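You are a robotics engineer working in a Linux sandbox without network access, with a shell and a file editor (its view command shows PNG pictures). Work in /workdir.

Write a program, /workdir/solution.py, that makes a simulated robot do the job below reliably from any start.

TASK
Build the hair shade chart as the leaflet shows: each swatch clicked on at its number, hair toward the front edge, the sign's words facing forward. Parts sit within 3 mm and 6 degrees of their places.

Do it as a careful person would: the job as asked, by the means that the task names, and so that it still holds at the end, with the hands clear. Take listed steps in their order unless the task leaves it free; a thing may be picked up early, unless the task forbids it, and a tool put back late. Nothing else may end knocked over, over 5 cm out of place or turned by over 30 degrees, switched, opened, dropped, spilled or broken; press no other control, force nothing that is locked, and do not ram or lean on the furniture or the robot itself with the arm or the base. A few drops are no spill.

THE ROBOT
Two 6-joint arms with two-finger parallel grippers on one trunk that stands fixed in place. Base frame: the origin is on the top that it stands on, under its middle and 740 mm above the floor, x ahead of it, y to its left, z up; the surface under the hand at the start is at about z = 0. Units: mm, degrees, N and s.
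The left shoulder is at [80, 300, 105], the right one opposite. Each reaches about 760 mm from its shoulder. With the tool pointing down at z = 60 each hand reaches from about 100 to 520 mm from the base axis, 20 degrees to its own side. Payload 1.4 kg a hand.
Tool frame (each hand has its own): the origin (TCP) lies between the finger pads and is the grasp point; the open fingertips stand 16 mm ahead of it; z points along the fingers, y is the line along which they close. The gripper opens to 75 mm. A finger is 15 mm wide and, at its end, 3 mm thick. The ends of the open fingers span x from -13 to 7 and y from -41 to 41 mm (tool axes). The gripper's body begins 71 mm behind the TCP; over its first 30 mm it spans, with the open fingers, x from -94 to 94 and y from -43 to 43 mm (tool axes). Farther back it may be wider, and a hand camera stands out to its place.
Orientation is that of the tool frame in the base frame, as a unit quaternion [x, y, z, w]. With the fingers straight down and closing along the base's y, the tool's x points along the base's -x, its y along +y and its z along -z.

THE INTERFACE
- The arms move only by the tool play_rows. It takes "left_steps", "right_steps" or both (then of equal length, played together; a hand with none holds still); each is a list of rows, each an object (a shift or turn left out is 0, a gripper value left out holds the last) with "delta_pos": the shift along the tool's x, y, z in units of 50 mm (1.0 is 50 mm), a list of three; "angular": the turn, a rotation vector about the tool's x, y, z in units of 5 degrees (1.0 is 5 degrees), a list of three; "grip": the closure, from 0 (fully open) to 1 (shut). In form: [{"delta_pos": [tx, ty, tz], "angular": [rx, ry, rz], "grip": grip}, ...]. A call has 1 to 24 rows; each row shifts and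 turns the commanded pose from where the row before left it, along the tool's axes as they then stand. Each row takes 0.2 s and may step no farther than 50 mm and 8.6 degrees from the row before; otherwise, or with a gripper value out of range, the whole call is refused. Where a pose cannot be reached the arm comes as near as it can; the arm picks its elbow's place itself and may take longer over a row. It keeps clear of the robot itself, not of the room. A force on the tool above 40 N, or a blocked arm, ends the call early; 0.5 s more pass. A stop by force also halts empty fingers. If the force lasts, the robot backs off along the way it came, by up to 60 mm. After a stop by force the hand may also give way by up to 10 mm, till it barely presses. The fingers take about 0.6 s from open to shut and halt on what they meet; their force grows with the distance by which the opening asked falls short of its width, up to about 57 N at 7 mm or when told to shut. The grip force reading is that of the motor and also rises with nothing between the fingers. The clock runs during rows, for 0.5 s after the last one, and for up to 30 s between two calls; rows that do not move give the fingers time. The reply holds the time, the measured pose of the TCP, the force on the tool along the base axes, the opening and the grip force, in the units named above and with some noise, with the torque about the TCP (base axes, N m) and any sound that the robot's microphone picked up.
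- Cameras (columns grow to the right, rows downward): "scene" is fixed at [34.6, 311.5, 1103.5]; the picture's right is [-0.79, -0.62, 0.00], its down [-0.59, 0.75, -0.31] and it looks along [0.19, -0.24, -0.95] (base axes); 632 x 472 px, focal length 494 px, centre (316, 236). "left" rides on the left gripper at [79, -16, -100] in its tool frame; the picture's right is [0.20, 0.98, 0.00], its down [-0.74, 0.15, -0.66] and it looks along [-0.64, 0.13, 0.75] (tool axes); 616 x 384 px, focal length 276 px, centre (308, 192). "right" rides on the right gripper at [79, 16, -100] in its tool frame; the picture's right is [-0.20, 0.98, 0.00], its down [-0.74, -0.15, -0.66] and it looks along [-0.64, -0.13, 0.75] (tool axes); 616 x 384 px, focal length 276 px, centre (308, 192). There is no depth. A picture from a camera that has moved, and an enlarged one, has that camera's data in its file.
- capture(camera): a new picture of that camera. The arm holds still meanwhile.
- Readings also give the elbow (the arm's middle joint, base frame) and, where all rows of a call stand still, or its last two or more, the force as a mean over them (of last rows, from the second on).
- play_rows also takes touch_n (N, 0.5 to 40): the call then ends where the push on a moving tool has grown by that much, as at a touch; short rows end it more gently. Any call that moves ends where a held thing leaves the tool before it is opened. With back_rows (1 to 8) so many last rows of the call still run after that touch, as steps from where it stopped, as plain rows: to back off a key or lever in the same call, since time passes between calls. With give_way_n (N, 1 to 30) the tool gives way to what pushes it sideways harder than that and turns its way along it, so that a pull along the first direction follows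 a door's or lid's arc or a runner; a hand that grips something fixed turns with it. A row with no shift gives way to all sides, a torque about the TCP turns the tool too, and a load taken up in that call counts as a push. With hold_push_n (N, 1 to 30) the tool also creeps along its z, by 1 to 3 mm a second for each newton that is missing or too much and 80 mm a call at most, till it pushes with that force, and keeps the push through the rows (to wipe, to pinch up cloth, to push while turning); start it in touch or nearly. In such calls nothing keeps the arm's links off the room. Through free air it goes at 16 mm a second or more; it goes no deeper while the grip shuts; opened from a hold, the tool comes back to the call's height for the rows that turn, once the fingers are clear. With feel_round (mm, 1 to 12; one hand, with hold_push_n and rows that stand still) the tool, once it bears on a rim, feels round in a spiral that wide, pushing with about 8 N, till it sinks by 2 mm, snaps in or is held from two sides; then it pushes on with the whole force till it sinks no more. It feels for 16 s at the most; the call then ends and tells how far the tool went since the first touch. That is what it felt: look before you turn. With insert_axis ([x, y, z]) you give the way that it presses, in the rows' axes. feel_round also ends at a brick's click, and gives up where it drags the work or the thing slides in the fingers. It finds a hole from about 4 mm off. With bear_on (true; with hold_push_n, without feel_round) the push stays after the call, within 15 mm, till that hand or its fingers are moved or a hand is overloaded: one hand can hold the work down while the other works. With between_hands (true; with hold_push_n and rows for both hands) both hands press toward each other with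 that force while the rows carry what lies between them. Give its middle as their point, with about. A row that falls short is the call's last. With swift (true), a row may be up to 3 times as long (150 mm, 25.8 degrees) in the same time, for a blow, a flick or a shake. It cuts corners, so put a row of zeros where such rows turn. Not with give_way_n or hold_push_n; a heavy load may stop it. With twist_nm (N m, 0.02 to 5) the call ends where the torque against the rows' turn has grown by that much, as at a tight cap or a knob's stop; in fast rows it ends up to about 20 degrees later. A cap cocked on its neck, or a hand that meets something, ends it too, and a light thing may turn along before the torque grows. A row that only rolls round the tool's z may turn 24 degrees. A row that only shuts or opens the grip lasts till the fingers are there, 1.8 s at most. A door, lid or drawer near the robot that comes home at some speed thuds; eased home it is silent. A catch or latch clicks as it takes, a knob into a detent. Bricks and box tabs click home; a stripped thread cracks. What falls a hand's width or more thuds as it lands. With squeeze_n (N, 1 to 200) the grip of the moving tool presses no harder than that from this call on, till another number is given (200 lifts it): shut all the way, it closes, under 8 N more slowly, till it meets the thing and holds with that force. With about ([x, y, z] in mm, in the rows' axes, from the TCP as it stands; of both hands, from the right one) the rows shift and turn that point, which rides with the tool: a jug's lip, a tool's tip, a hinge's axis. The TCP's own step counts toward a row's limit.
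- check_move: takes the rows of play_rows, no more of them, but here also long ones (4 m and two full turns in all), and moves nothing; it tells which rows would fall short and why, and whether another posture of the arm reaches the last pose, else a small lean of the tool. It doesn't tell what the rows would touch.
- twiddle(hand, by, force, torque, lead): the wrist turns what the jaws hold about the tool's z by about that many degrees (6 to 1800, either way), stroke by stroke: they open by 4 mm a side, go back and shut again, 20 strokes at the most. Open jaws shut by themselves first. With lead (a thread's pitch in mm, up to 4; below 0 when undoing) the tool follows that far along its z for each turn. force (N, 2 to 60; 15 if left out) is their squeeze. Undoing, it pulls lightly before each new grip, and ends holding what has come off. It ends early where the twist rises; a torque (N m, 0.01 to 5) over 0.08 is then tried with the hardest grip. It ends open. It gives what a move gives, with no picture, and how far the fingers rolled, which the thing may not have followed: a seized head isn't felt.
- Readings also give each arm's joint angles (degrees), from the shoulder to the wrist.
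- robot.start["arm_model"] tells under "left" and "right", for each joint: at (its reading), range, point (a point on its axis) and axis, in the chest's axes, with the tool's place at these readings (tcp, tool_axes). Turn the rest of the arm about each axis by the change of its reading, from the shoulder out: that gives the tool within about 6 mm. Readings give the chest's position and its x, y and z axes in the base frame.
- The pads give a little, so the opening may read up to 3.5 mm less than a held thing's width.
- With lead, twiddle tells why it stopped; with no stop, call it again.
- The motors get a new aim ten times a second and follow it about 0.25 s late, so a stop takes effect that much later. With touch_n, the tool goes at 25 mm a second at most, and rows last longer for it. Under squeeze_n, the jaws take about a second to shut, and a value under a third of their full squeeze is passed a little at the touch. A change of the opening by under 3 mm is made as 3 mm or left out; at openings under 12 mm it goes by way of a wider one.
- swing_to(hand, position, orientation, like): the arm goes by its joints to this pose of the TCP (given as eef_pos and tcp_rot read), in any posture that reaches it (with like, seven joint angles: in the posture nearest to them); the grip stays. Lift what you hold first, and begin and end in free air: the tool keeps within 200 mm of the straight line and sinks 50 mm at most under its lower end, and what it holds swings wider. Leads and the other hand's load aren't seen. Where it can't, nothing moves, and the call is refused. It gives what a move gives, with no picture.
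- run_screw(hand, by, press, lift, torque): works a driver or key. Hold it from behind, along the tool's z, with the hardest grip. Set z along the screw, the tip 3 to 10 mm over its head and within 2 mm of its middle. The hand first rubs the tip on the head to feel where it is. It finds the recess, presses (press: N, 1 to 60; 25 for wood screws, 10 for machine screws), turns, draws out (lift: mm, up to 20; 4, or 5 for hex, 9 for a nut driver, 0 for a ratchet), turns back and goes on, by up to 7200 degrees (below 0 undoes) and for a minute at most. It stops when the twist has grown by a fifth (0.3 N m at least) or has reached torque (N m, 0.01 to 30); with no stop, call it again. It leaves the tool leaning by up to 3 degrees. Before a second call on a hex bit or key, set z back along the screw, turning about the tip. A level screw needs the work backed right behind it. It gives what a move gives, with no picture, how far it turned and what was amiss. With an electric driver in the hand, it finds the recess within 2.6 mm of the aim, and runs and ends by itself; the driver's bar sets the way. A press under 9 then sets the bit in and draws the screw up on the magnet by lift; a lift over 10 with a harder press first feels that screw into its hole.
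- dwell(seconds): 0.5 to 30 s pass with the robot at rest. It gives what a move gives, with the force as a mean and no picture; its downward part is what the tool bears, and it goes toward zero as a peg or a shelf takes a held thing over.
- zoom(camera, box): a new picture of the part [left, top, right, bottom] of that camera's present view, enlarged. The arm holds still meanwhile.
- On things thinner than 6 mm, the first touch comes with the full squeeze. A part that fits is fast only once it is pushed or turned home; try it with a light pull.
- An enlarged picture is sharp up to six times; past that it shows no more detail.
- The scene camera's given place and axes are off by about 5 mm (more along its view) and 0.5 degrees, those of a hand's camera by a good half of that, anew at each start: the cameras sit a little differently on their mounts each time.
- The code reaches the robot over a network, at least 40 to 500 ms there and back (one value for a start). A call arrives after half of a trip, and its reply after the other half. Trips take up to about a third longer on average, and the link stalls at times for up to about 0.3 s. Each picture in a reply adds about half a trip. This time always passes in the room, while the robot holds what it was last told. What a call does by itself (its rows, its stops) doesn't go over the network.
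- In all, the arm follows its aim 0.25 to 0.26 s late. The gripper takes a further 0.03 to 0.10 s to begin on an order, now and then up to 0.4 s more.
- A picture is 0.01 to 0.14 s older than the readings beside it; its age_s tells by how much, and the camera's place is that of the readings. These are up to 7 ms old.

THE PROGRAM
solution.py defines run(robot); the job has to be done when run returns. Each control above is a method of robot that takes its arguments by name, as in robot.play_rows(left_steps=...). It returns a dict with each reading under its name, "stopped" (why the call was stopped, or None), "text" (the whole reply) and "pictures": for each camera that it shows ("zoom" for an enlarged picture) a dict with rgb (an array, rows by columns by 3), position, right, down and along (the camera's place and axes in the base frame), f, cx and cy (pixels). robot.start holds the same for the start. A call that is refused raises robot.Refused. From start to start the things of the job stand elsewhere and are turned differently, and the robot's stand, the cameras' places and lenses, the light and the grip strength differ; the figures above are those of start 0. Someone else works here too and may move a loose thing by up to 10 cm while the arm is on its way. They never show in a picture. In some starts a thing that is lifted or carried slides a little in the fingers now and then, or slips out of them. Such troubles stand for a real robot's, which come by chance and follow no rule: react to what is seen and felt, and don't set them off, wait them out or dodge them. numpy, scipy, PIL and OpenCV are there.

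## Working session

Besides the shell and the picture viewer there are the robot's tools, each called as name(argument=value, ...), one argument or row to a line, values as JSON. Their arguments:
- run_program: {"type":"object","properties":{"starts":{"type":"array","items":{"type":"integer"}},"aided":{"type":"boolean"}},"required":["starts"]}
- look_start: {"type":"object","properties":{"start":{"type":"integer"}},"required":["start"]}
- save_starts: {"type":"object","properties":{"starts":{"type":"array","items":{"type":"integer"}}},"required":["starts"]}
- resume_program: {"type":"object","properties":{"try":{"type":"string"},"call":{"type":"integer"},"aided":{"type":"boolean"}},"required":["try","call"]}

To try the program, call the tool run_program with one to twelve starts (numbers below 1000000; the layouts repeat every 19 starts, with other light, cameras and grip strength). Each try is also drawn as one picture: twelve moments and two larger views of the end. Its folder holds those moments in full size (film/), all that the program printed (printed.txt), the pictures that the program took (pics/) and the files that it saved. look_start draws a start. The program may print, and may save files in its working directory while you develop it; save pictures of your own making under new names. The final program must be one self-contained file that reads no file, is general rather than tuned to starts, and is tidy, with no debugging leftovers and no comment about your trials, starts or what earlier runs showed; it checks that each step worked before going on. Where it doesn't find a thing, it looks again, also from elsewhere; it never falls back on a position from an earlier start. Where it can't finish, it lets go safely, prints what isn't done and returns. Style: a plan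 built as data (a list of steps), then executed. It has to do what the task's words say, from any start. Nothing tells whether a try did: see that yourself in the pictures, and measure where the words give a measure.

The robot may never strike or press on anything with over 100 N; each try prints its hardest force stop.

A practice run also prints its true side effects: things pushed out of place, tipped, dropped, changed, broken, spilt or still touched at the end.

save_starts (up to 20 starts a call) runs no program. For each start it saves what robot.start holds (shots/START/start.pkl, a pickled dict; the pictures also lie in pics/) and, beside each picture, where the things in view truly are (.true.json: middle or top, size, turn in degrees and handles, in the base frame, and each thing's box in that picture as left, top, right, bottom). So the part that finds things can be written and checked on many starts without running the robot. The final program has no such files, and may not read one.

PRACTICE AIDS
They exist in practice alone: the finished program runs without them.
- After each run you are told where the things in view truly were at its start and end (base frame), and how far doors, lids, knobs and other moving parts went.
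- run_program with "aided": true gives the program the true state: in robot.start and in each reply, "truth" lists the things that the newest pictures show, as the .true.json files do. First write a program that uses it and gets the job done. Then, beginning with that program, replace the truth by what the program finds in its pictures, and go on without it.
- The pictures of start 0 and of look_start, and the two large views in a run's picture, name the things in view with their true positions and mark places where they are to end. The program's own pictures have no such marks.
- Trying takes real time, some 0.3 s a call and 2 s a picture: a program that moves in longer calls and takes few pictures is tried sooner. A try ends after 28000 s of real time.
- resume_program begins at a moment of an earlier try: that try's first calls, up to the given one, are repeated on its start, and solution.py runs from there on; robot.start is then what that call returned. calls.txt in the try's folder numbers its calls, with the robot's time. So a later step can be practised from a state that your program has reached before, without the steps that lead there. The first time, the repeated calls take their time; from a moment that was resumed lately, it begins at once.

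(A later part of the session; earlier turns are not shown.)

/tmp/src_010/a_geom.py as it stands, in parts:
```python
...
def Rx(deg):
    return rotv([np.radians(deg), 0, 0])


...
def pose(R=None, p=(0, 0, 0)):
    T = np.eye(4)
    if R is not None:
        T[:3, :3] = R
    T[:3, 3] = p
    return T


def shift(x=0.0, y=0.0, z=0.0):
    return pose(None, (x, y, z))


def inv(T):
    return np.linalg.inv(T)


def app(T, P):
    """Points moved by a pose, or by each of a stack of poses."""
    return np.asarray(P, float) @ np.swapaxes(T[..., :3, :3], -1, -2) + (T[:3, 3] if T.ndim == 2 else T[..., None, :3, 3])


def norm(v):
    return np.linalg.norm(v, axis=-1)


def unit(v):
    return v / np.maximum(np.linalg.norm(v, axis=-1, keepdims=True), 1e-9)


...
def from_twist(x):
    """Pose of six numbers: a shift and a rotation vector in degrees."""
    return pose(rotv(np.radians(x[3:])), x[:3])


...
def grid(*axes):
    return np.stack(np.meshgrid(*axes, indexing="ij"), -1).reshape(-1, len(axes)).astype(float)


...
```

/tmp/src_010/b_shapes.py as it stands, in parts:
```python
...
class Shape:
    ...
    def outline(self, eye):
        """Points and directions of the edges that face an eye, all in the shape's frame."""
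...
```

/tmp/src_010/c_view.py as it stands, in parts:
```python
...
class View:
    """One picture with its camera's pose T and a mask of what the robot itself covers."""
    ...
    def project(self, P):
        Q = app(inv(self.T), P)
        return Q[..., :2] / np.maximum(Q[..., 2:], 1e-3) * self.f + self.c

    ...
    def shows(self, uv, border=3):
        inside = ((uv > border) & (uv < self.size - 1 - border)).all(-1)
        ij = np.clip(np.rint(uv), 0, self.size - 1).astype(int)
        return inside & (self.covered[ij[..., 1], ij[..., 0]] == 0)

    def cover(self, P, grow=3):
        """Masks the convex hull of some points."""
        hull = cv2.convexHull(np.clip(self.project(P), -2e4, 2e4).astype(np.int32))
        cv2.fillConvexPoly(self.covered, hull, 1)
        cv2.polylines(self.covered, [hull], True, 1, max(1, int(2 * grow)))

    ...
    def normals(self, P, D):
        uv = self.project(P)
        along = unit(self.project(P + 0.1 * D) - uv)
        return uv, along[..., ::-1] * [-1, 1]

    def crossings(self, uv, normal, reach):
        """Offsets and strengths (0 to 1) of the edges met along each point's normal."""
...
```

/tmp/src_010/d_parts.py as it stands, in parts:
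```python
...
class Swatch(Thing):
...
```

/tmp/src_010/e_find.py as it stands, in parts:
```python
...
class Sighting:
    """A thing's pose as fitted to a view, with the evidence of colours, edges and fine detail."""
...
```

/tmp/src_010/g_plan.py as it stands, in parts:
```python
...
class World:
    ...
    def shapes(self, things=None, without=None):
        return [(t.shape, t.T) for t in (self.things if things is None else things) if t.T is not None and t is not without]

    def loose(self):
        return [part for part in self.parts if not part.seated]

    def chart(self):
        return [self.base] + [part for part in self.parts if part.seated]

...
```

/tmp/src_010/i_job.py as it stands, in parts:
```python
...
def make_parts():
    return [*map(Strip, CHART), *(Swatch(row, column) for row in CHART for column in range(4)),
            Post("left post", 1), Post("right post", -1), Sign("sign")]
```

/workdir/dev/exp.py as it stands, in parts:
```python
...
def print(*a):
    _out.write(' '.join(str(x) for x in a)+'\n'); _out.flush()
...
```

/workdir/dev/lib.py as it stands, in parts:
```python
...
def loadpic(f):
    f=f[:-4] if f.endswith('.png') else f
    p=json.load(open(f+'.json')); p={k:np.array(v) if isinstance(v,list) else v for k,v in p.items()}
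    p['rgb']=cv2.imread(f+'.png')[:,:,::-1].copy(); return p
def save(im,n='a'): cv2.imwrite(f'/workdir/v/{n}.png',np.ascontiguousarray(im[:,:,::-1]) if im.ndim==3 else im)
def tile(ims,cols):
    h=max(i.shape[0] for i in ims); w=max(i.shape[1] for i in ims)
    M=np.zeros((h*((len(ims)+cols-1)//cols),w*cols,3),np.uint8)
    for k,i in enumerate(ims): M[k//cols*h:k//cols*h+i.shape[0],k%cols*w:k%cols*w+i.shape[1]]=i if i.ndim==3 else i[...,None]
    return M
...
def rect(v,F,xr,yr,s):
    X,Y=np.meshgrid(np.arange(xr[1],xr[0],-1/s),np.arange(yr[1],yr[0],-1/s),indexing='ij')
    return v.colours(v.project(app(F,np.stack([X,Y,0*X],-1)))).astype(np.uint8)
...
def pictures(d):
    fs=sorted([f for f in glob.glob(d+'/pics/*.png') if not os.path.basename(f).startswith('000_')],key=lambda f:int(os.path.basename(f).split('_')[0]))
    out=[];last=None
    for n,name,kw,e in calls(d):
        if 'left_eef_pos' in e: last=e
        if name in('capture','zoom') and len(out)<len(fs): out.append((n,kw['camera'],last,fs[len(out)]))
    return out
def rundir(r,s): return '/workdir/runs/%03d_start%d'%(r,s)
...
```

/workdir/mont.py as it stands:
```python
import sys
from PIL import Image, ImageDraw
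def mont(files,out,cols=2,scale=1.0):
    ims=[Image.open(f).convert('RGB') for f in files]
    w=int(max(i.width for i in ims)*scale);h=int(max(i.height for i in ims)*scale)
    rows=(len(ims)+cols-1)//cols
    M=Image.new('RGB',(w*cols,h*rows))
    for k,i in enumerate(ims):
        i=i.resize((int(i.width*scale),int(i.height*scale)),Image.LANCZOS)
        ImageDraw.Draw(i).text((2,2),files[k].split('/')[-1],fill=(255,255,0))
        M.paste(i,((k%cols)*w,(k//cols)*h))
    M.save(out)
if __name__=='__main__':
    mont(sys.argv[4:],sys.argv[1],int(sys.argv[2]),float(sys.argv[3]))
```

```bash
cd /workdir/dev; cat >> lib.py <<'E'
def sights(r,s,kind=None,name=''):
    f=open(rundir(r,s)+'/sights.pkl','rb'); out=[]
    while True:
        try: x=pickle.load(f); out+=x if isinstance(x,list) else [x]
        except EOFError: break
    P={n:f for n,c,e,f in pictures(rundir(r,s))}
    for x in out: x['pic']=P[x['n']]; x['id']=(r,s,x['n'])
    return [x for x in out if kind in (None,x['kind']) and name in x['name']]
def sview(x):
    v=View(loadpic(x['pic'])); v.T=x['VT']; v.covered=cv2.imdecode(x['covered'],0); return v
def sworld(x):
    w=World(make_parts())
    for t in w.things: t.T,t.seated=x['world'][t.name]
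    return w,[t for t in w.things if t.name==x['name']][0]
E
cat > a.py <<'E'
exec(open('lib.py').read())
S=sights(10,3,'lying','swatch')+sights(10,9,'lying','swatch')+sights(10,3,None,'sign')+sights(10,3,None,'post')
C=[]
for x in S:
    for nm,(T,seated) in x['world'].items():
        if not nm.startswith('swatch') or T is None: continue
        e=app(inv(T),x['VT'][:3,3])-(-28,0,8); 
        if norm(e)<260: C.append((unit(e),x,T,nm))
ims=[]
for ax,F in ((2,shift(z=8)),(1,pose(Rx(90)))):
    k=0
    for u,x,T,nm in sorted(C,key=lambda c:-abs(c[0][ax])):
        v=sview(x)
        if not v.shows(v.project(app(T,Swatch.shape.corners))).all(): continue
        w,_=sworld(x); t=[t for t in w.parts if t.name==nm][0]
        s=Sighting(v,t,T,(2,2,0,0,0,2))
        if s.edges<.7: continue
        im=rect(v,s.T@F,(-56,14),(-20,20) if ax==2 else (-12,28),6).copy()
        for g in range(24,420,60): im[g,::4]=255
        for g in (range(0,240,60) if ax==2 else range(48,240,60)): im[::4,g]=255
        cv2.putText(im,str(u),(3,12),0,.45,(255,255,0)); ims.append(im); k+=1
        if k==5: break
save(tile(ims,5))
E
python a.py
```

```text
(no output)
```

View /workdir/v/a.png

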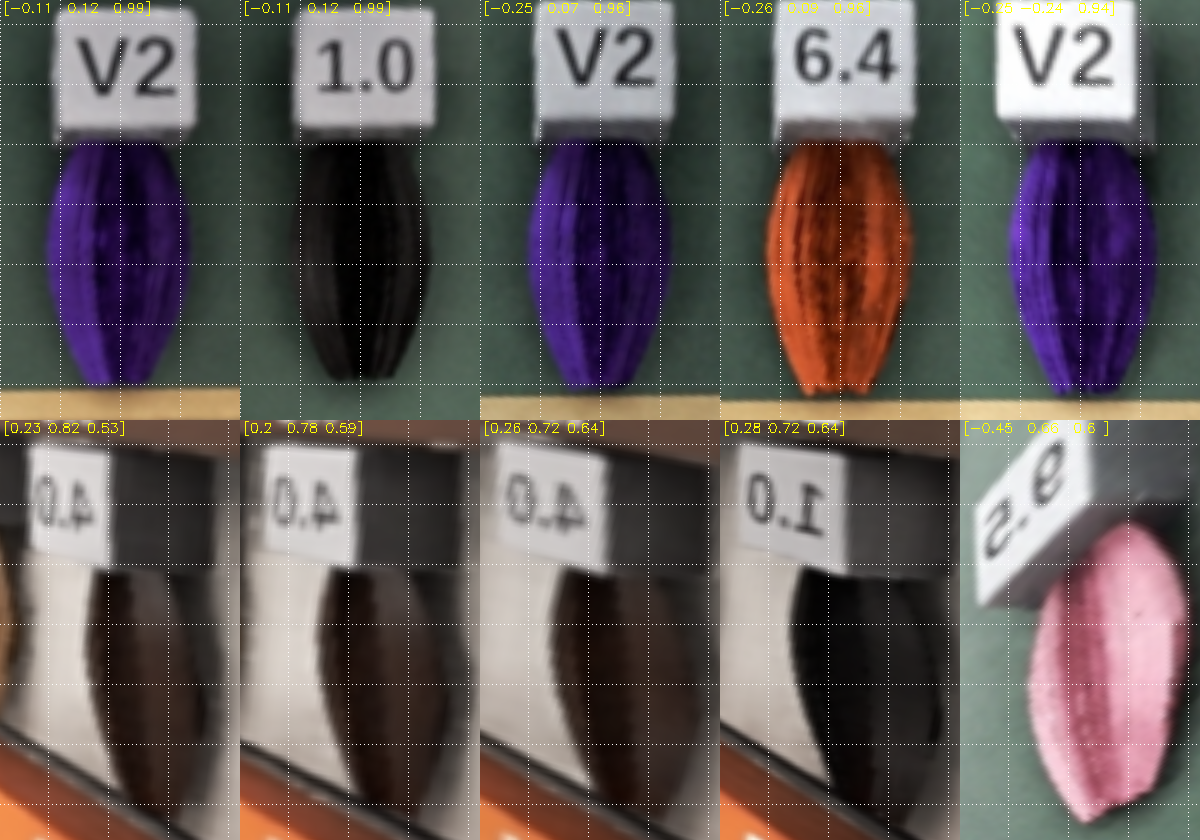

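```bash
cd /workdir/dev; cat > a.py <<'E'
exec(open('lib.py').read())
S=sights(10,3,'lying','swatch')+sights(10,9,'lying','swatch')+sights(10,3,None,'post')
D=[]
for x in S[::2]:
    v=sview(x); w,_=sworld(x)
    for t in w.parts[3:15]:
        if t.T is None or norm(t.T[:3,3]-v.T[:3,3])>230: continue
        if not v.shows(v.project(app(t.T,Swatch.shape.corners))).all(): continue
        s=Sighting(v,t,t.T,(2,2,0,0,0,2),tries=0)
        if s.edges>.75: D.append((s.view,s.T))
print(len(D))
xs=np.arange(-11,-50,-2.5); K=[-50,-40,-30,-20,-10]
from scipy.interpolate import CubicSpline
def ring(p,x,th):
    a,b,c=(CubicSpline(K,p[i:i+5])(x) for i in (0,5,10))
    return np.stack([x+0*th,a*np.cos(th),c+b*np.sin(th)],-1)
def contour(p,eye):
    th=np.linspace(0,2*np.pi,181)[None]; x=xs[:,None]
    P=ring(p,x,th); n=np.cross(ring(p,x+.1,th)-P,ring(p,x,th+.01)-P); f=((eye-P)*n).sum(-1)
    i,j=np.nonzero(f[:,1:]*f[:,:-1]<0); return xs[i],th[0,j]
p=np.r_[5.5,9.5,11.6,11,7.5, 3.5,6,7,7,5, 7,7,7,7,7.,-50.3,7]
for it,wd in enumerate((4,3,2,2,1.5)):
    obs=[]
    for v,T in D:
        x,th=contour(p,app(inv(T),v.T[:3,3])); 
        pts=lambda p,x=x,th=th: np.vstack([ring(p,x,th),grid([p[15]],[-2,0,2],[p[16]])])
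        P=pts(p); Dd=np.vstack([unit(ring(p,x+.1,th)-P[:-3]),[(0,1,0)]*3])
        uv,nn=v.normals(app(T,P),Dd@T[:3,:3].T); off,st=v.crossings(uv,nn,7); wt=st**3*np.exp(-.5*(off/wd)**2); k=wt.argmax(1); I=np.arange(len(k))
        obs.append((v,T,pts,uv+off[I,k][:,None]*nn,nn,wt[I,k]))
    r=least_squares(lambda p:np.concatenate([((v.project(app(T,pts(p)))-uv)*nn).sum(1)*w**.5 for v,T,pts,uv,nn,w in obs]),p,loss='soft_l1'); p=r.x; print(p,r.fun.std())
E
python a.py; cd ../runs; python ../mont.py ../v/a.png 2 1 010_start7/s0325_held.jpg 010_start7/s0310_held.jpg 010_start7/s0421_held.jpg 010_start7/s0390_held.jpg; awk '$1>=320 && $1<=336' 010_start7/out.txt | grep -v -E "look|settle" | cut -c1-150
```

```text
28
[  5.69   9.76  11.99  11.2    7.19  -5.51   5.86   5.68   6.22   2.65   4.04   4.69   5.42   5.99   6.8  -51.46   7.28] 1.04799843903991
[  5.48   9.82  12.05  11.23   7.13  -4.83   5.15   4.76   5.93   2.17   3.25   4.17   5.43   5.94   7.06 -51.8    7.11] 0.9204896480027965
[  5.31   9.81  12.06  11.22   7.17  -4.67   4.23   4.78   5.91   2.31   2.76   3.99   5.41   5.95   7.01 -51.68   6.5 ] 0.795507390456408
[  5.26   9.8   12.07  11.22   7.17  -4.86   4.69   4.63   5.87   2.17   2.61   3.98   5.42   5.94   7.02 -51.44   5.63] 0.7816948292401686
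[  5.22   9.78  12.06  11.22   7.18  -4.89   4.47   4.84   5.97   2.18   2.46   3.86   5.41   5.9    7.07 -51.28   5.08] 0.6689443541515694
320 718   lying swatch B1 [ 0.34 0.95 -0.12 -0.67 -0.57 -2.54] [0.71 0.89 0.59]
322 724   width 18.5
323 725 == CHECKPOINT picked real 1989 cpu 96
325 730   in hand swatch B1 [ 0.49 0. -0.22 -0.02 -0.75 0.02] [0.15 0.6 0.21]
325 730   slid? swatch B1 [ 5.07 -0.19 6.21 0.01 12.09 0.03] [ 0.14 0.71 -0.29]
327 734   in hand swatch B1 [ 0.58 0. -0.11 -0.01 -0.61 0.01] [0.15 0.72 0.15]
327 734   aim [0. 0.] [[-1.92 0.65 -1.49]]
328 737   aim [0. 0.] [[-0.23 -0.18 -0.15]]
329 740   DOWN [[-0.23 0.35 0.68]] [0.5 0.2 2.7]
332 743   lying swatch B1 [-0.29 0.31 1.36 -0.5 -3.2 -0.87] [0.53 0.92 0.55]
332 743   RESULT swatch B1 [ 0.18 0.24 1.38 -0.46 -3.21 -0.87]
334 751    !! {'heard': 'snap'}
334 751   pressed 24 True
334 751 == CHECKPOINT swatch T3 real 2075 cpu 98
334 751  move right 0.15 True [249.63 70.25 20.2 ] -1 0 grip [ 0.26 0. -0.97] [-4. 0. 9.5]
336 754   lying swatch T3 [ 0.57 -0.66 0.26 0.01 -0.76 -0.63] [0.78 0.87 0.56]
```

View /workdir/v/a.png

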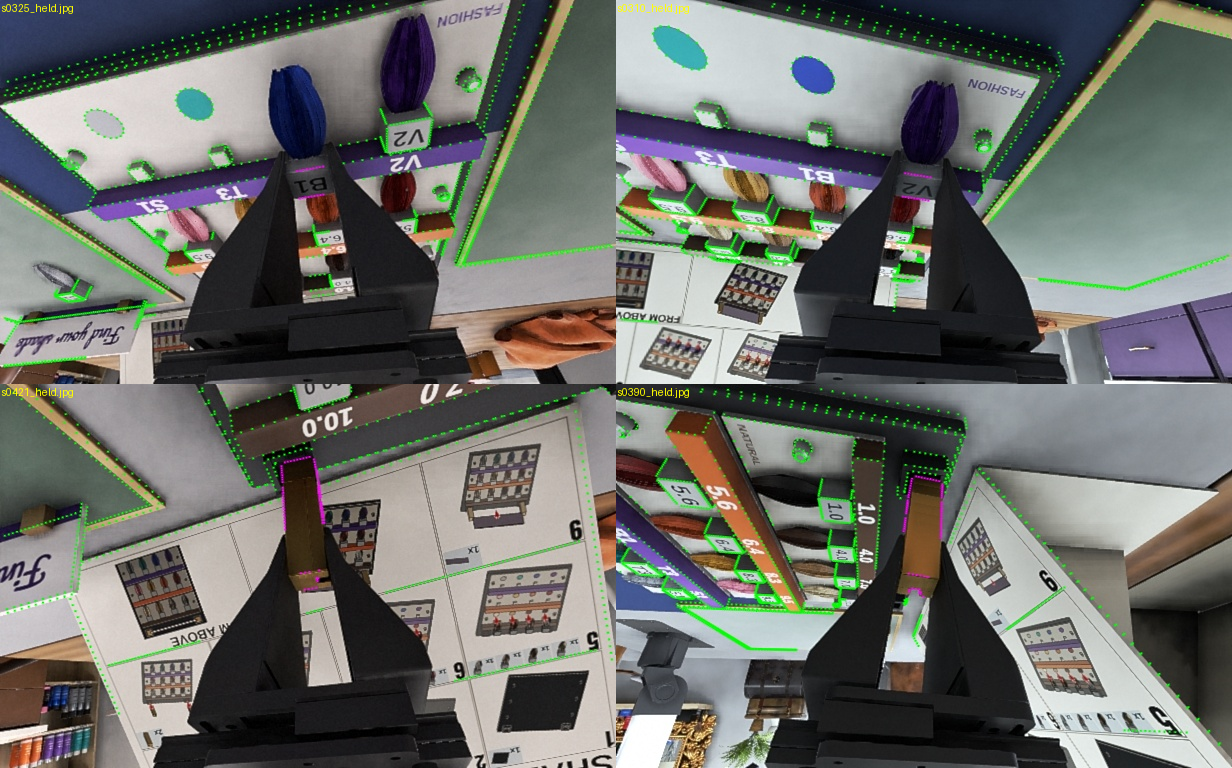

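```bash
cd /workdir/runs/010_start2; awk '$1>=586' out.txt | grep -v -E "look|confirm|CHECK|aim" | cut -c1-110 | head -75; awk '$1>=715' out.txt | grep confirm | cut -c1-120; python ../../mont.py ../../v/a.png 2 1 s0625_lying.jpg s0642_lying.jpg s0648_held.jpg s0653_lying.jpg
```

```text
586 1633    !! {'heard': 'snap'}
586 1633   pressed 24 True
586 1633  move right 3.75 False [ 380.08 -314.47 15. ] 10 90 grip [0. 0.99 0.13] [ 0. 0. 40.]
588 1648   lying left post [ 1.28 -0.63 -1.05 -0.03 0.01 0.13] [0.72 0.75 0.35]
589 1652    settle [-1.12 -0.71 0.1 0.04 -0.14 0.03] [ 0.09 -0.13 0.25 0.02 -0.05 0.06] [ 0.03 0.14 -0.48 0.22
590 1654   width 17.3
594 1663   in hand left post [-0.3 -0.8 -0.51 0.02 0.55 0.31] [0.46 0.6 0.35]
594 1663   slid? left post [-0.2 -0.79 -0.67 0.06 0.66 0.34] [0.46 0.6 0.35]
597 1669  move right 2.25 False [ 230. -136. 5.9] -100 0 grip [ 0. 0.79 -0.61] [ 0. 0. 54.]
599 1675   lying left post [ 0.99 -0.22 0.16 0.51 -2.62 1.02] [0.44 0.88 0.14]
600 1679    settle [ 2.38 -1.73 -3.27 0.06 -0.09 -0.36] [ 0.08 0.43 0.56 -0.82 0.05 0.54] [ 0.07 0.09 -0.39 0.
601 1682    settle [ 1.63 -1.59 -3.45 0.42 0.06 -0.17] [-0.15 0.49 0.31 -0.44 -0.2 0.26] [ 0.09 0.33 -0.05 -0.
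602 1683   width 17.3
606 1693   in hand left post [ 1.14 -1.08 -0.33 0.31 0.29 0.76] [0.47 0.63 0.35]
609 1699  move left 0.1 True [454.85 177.36 16. ] 0 0 grip [ 0.38 0. -0.92] [ 0. 0. 54.]
612 1708   lying left post [-0.12 -0.26 0.27 -0.43 0.22 2.26] [0.65 0.85 0.35]
613 1712    settle [-0.3 -0.6 0.33 0.19 0.11 0.04] [-0.06 -0.2 0.32 -0.3 0.09 0.02] [ 0.01 0.09 -0.02 -0.04 -0
614 1714   width 17.3
617 1721   in hand left post [-0.39 0.38 0.49 -0.64 1.07 -0.06] [0.31 0.67 0.17]
618 1725    settle [2.57 0.65 1.12 0.02 0.7 0.05] [ 0.08 -0.26 0. -0.42 0.25 0.1 ] [-0.01 0.02 0.12 -0.17 -0.0
619 1725   in hand left post [-0.2 0.44 0.55 -0.33 0.6 -0.13] [0.3 0.62 0.17]
619 1725   slid? left post [-1.23 0.58 1.79 -0.47 1.68 -0.2 ] [0.3 0.63 0.17]
620 1728    settle [ 2.1 0.81 1.4 0.08 0.28 -0.01] [ 0.11 -0. -0.46 0.22 0.21 0.08] [ 0.01 -0.08 0.12 -0.39 0.
621 1731    settle [ 0.05 0.37 0.72 0.11 -0.07 0.12] [ 0.08 0.01 -0.2 0.3 0.13 0.2 ] [ 0.05 -0.08 -0.13 -0.32 
622 1737   DOWN [[ 1.26 -0.36 -0.68]] [0.5 0. 2. ]
625 1740   lying left post [ 0.61 0.39 -0.16 0.31 -0.55 2.66] [0.45 0.78 0.35]
625 1740   RESULT left post [ 0.69 0.43 -0.16 0.31 -0.55 2.66]
636 1754   chart [ 0.24 -0.17 -0. -0. 0. 0.1 ] 0.67 2478
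636 1754   find swatch 1.0 [407.16 -13.3 37.2 ] -1 0 [ 0.49 0.6 -0.06]
636 1754   find right post [ 330.61 -372.4 14.9 ] 99 90 [0.33 0.86 0. ]
638 1776  move right 2.12 False [ 326. -436. 0.] -100 0 grip [ 0.79 0. -0.61] [ 0. 0. 54.]
640 1782   lying right post [-0.1 -1.92 -1.51 1.18 0.06 0.5 ] [ 0.59 0.51 -0. ]
640 1782  move right 2.3 False [ 338. -316. 5.9] 20 0 grip [ 0. -0.79 -0.61] [ 0. 0. 54.]
642 1789   lying right post [-1.5 4.17 -2.62 0.86 3.44 -0.64] [0.79 0.98 0. ]
643 1794    settle [-0.02 0.87 1.52 0.1 0.75 0.7 ] [-0.01 -0.64 0.16 -0.25 0.39 -0.43] [ 0.04 0.61 0.08 -0.56 
644 1795   width 17.3
648 1804   in hand right post [ 1.28 -0.18 -0.49 0.15 0.24 0.23] [0.52 0.71 0. ]
651 1810  move right 0.04 True [455.37 -22.59 16. ] -180 0 grip [ 0. -0.26 -0.97] [ 0. 0. 54.]
653 1813   lying right post [-0.89 2.38 -0.18 0.51 0.36 -1.29] [0.67 0.69 0. ]
653 1813  move right 4.5 False [ 331.92 -350.47 14.9 ] 80 90 grip [0.79 0. 0.61] [ 0. 0. 16.]
656 1833   lying right post [-0.19 0.25 -0.84 0.21 -0.47 2.6 ] [0.36 0.61 0. ]
657 1838    settle [-1.57 -1.21 1.82 0.04 0.07 0.37] [ 0.14 -0.58 -0.01 0.79 -0.13 -0.13] [ 0.04 0.21 0.14 -0.
658 1840    settle [-0.44 0.25 1.19 -0.04 0.08 -0.03] [ 0.12 -0.14 -0.2 0.38 -0.1 0.14] [ 0.09 -0.14 0.13 -0.1
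659 1842   width 17.3
662 1850   in hand right post [ 1.14 -0.15 0.28 -0.11 0.86 -0.15] [0.35 0.81 0. ]
665 1856  move right 2.12 False [ 338. -316. 5.9] -80 0 grip [ 0.79 0. -0.61] [ 0. 0. 54.]
667 1862   lying right post [ 1.02 0.36 -1.72 -1.49 -3.01 0.13] [0.58 0.92 0. ]
668 1867    settle [ 1.44 -0.86 -1.25 0.23 0.18 0.1 ] [ 0.02 0.18 0.13 -0.24 -0.3 -0.04] [ 0.13 -0.19 0.06 0.0
669 1870    settle [ 1.16 -0.9 -1.06 0.32 0.08 0.04] [ 0.01 0.26 0. -0.03 -0.28 0.08] [ 0.14 -0.13 0.11 -0.01 
670 1871   width 17.3
674 1882   in hand right post [ 1. 0.02 -0.3 -0.3 -0.14 0.13] [0.5 0.77 0. ]
677 1888  move right 0.05 True [455.37 -22.59 16. ] -180 0 grip [-0.26 0. -0.97] [ 0. 0. 54.]
680 1895   lying right post [ 0.06 2.66 -0.16 0.06 -0.23 3.48] [0.67 0.57 0.7 ]
680 1895  move right 0.03 True [455.37 -22.59 16. ] -180 0 grip [ 0. -0.26 -0.97] [ 0. 0. 54.]
683 1904   lying right post [-0.63 -0.45 -0.17 -0.16 0.69 -2.47] [0.67 0.77 0.35]
684 1908    settle [1.43 0.62 1.11 0.2 0.19 0.24] [-0.16 -0.34 0. 0.03 0.13 -0.48] [ 0.14 -0.04 0.11 -0.02 -0.
685 1910   width 17.3
689 1921   in hand right post [-1.09 0.06 -0.46 -0.13 0.58 0.02] [0.42 0.66 0.35]
690 1925    settle [ 1.06 1.23 2.56 -0.4 0.24 -0.05] [-0.06 -0.27 -0.15 -0.05 0.01 0.1 ] [ 0.08 -0.2 0.11 -0.0
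691 1925   in hand right post [-0.98 -0. -0.42 0.01 -0.02 -0.07] [0.4 0.71 0.35]
692 1928    settle [ 1.34 2.02 2.5 -0.43 0.1 -0.07] [-0.04 -0. -0.63 0.2 0.15 0.14] [ 0.06 -0.3 0.05 -0.03 -0.
693 1931    settle [ 0.24 0.1 0.68 -0.1 0.06 0.38] [ 0.02 -0.18 0.15 -0.09 0.02 -0.33] [ 0.05 -0.3 -0.34 0.04 
694 1937   DOWN [[2.04 0.5 0.51]] [0.7 0.4 1.5]
697 1940   lying right post [ 2.17 3.11 -0.29 1.26 -1.4 -2.9 ] [0.64 0.74 0.35]
697 1940   RESULT right post [-2.38 -3.27 -0.28 -1.26 1.41 -2.9 ]
697 1940  move right 0.85 True [455.14 77.41 32. ] 0 0 grip [ 0. 0.61 -0.79] [ 0. 0. 52.]
699 1945   lying sign [ 0.67 0.73 -0.31 0.96 -1.24 0.28] [0.37 0.86 0. ]
700 1949    settle [-2.5 -2.94 -1.48 0.71 -0.1 -0.81] [-0.11 0.34 0.09 0.56 0.15 0.15] [ 0.05 -0.37 -0.28 0.01
701 1952    settle [-1. 0.01 -0.75 0.07 -0.03 0.05] [-0.03 0.13 0.07 -0.08 0.03 -0.15] [ 0.02 -0.21 -0.25 0.34
702 1953   width 2.7
705 1959   in hand sign [-1.41 -0.58 0.04 -0.32 0.52 -0.34] [0.44 0.71 0. ]
706 1963    settle [ 1.7 1.01 -0.59 -0.3 0.54 0.28] [ 0.04 -0.4 0.81 -1.14 -0.17 0.14] [ 0.01 -0.16 -0.23 0.32
707 1963   in hand sign [-1.41 -0.61 0.12 -0.33 0.54 -0.31] [0.45 0.68 0. ]
708 1967    settle [ 0.83 -1.08 0.19 0.17 -0.05 -0.06] [ 0.09 0.13 -0.44 0.43 -0.04 0.06] [ 0.02 -0.37 0.31 -0
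709 1969    settle [ 0.09 -0.34 -0.87 0.18 -0.2 -0.05] [ 0.1 0.47 -0.79 0.58 0.07 -0.02] [ 0.05 -0.32 0.07 -0.
722 1996   confirm natural strip [-0.41 -0.19 -0. -0. 0. 0.08] [0.25 0.74 0. ]
722 1996   confirm warm strip [ 0.39 0.31 0. 0. 0. -0.08] [0.38 0.8 0. ]
722 1996   confirm fashion strip [ 0.39 -0.1 0. 0. -0. 0.23] [0.31 0.72 0. ]
722 1996   confirm swatch 4.0 [-0.56 -0.54 -0. 0. -0. 0.32] [0.56 0.86 0.37]
722 1996   confirm swatch 7.0 [-0.5 -0.27 -0. 0. -0. -0.59] [0.57 0.87 0.37]
722 1996   confirm swatch 10.0 [-0.34 -0.01 -0. 0. 0. -0.25] [0.39 0.69 0.37]
722 1996   confirm swatch 5.6 [ 0.51 -0.05 0. 0. 0. -0.34] [0.5 0.84 0.41]
722 1996   confirm swatch 8.3 [ 0.47 0.32 0. 0. -0. 0.01] [0.53 0.78 0.43]
722 1996   confirm swatch 9.5 [ 0.49 0.87 0. -0. -0. 0.21] [ 0.15 0.47 -0.1 ]
722 1996   confirm swatch V2 [ 0.08 -0.52 -0. 0. -0. 0.14] [0.7 0.85 0.33]
722 1996   confirm swatch B1 [ 0.23 -0.26 -0. 0. -0. 0.2 ] [0.63 0.83 0.4 ]
722 1996   confirm swatch T3 [ 0.55 -0.08 0. 0. -0. 0.17] [0.69 0.81 0.37]
722 1996   confirm swatch S1 [ 0.83 0.13 0. 0. 0. -0. ] [0.75 0.93 0.44]
722 1996   confirm left post [ 0.04 -0.3 -0. -0. -0. 0.35] [0.42 0.71 0. ]
722 1996   confirm right post [-0.81 0.26 -0. -0. -0. -0.45] [0.51 0.63 0.26]
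722 1996   confirm sign [ 0.19 -0.41 -0. -0. -0. -0.42] [0.63 0.56 0.43]
```

View /workdir/v/a.png

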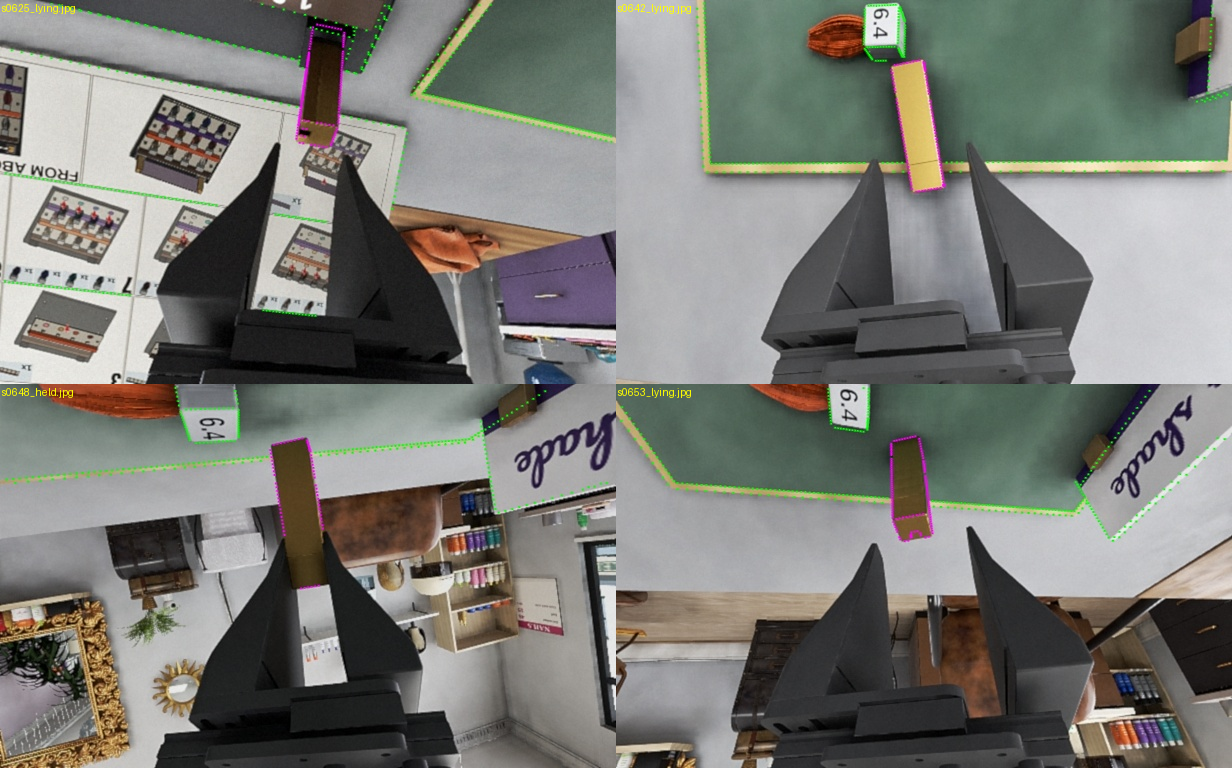

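```bash
cd /workdir/dev; cat > a.py <<'E'
exec(open('lib.py').read())
for s in (3,9,7):
  for hand in ('left','right'):
    S=[x for x in sights(10,s) if hand in x['pic']]
    S=S[::max(1,len(S)//20)]; H=np.zeros((4,4)); g=np.zeros(4); res=[]
    for x in S:
        v=sview(x); w,t=sworld(x); parts=w.shapes(w.chart(),t)
        if x['kind']=='held': v.cover(app(x['T'],t.shape.corners),3)
        P,D=v.outline(parts,w.shapes(w.loose())); uv,nn=v.normals(P,D); ok=v.shows(uv)
        if ok.sum()<300: continue
        P,uv,nn=P[ok],uv[ok],nn[ok]; off,st=v.crossings(uv,nn,5); wt=st*np.exp(-.5*(off/1.2)**2); k=wt.argmax(1); I=np.arange(len(k)); off,wt=off[I,k],wt[I,k]
        Q=app(inv(v.T),P); pr=lambda Q:Q[:,:2]/Q[:,2:]*v.f
        u=pr(Q)/v.f
        J=np.array([((pr(app(from_twist(d),Q))-pr(Q))*nn).sum(1)/.01 for d in .01*np.eye(6)]+[(u*nn).sum(1)*v.f/100,(u*nn).sum(1)*v.f*(u**2).sum(1)/100,nn[:,0],nn[:,1]]).T
        A=J.T@(J*wt[:,None]); bb=J.T@(wt*off); K=A[6:,:6]@inv(A[:6,:6]); H+=A[6:,6:]-K@A[:6,6:]; g+=bb[6:]-K@bb[:6]; res.append(np.sqrt((wt*off**2).sum()/wt.sum()))
    print(s,hand,len(res),'f% k1% cx cy',inv(H)@g,'+-',np.sqrt(np.diag(inv(H))),np.mean(res).round(2),v.f)
E
python a.py
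```

```text
3 left 23 f% k1% cx cy [ 0.48  0.1  -0.45  1.62] +- [0.12 0.04 0.13 0.41] 0.52 275.5
3 right 15 f% k1% cx cy [-0.35  0.05 -0.3   0.81] +- [0.12 0.05 0.13 0.51] 0.58 275.5
9 left 25 f% k1% cx cy [ 0.05 -0.03 -1.14  0.18] +- [0.14 0.04 0.13 0.43] 0.58 275.5
9 right 24 f% k1% cx cy [ 0.44  0.07 -0.78  1.99] +- [0.1  0.04 0.11 0.35] 0.61 275.5
7 left 16 f% k1% cx cy [ 0.14  0.04 -0.41  1.88] +- [0.2  0.06 0.19 0.68] 0.56 275.5
7 right 5 f% k1% cx cy [-0.16 -0.04  0.26  0.02] +- [0.24 0.08 0.36 1.11] 0.6 275.5
```

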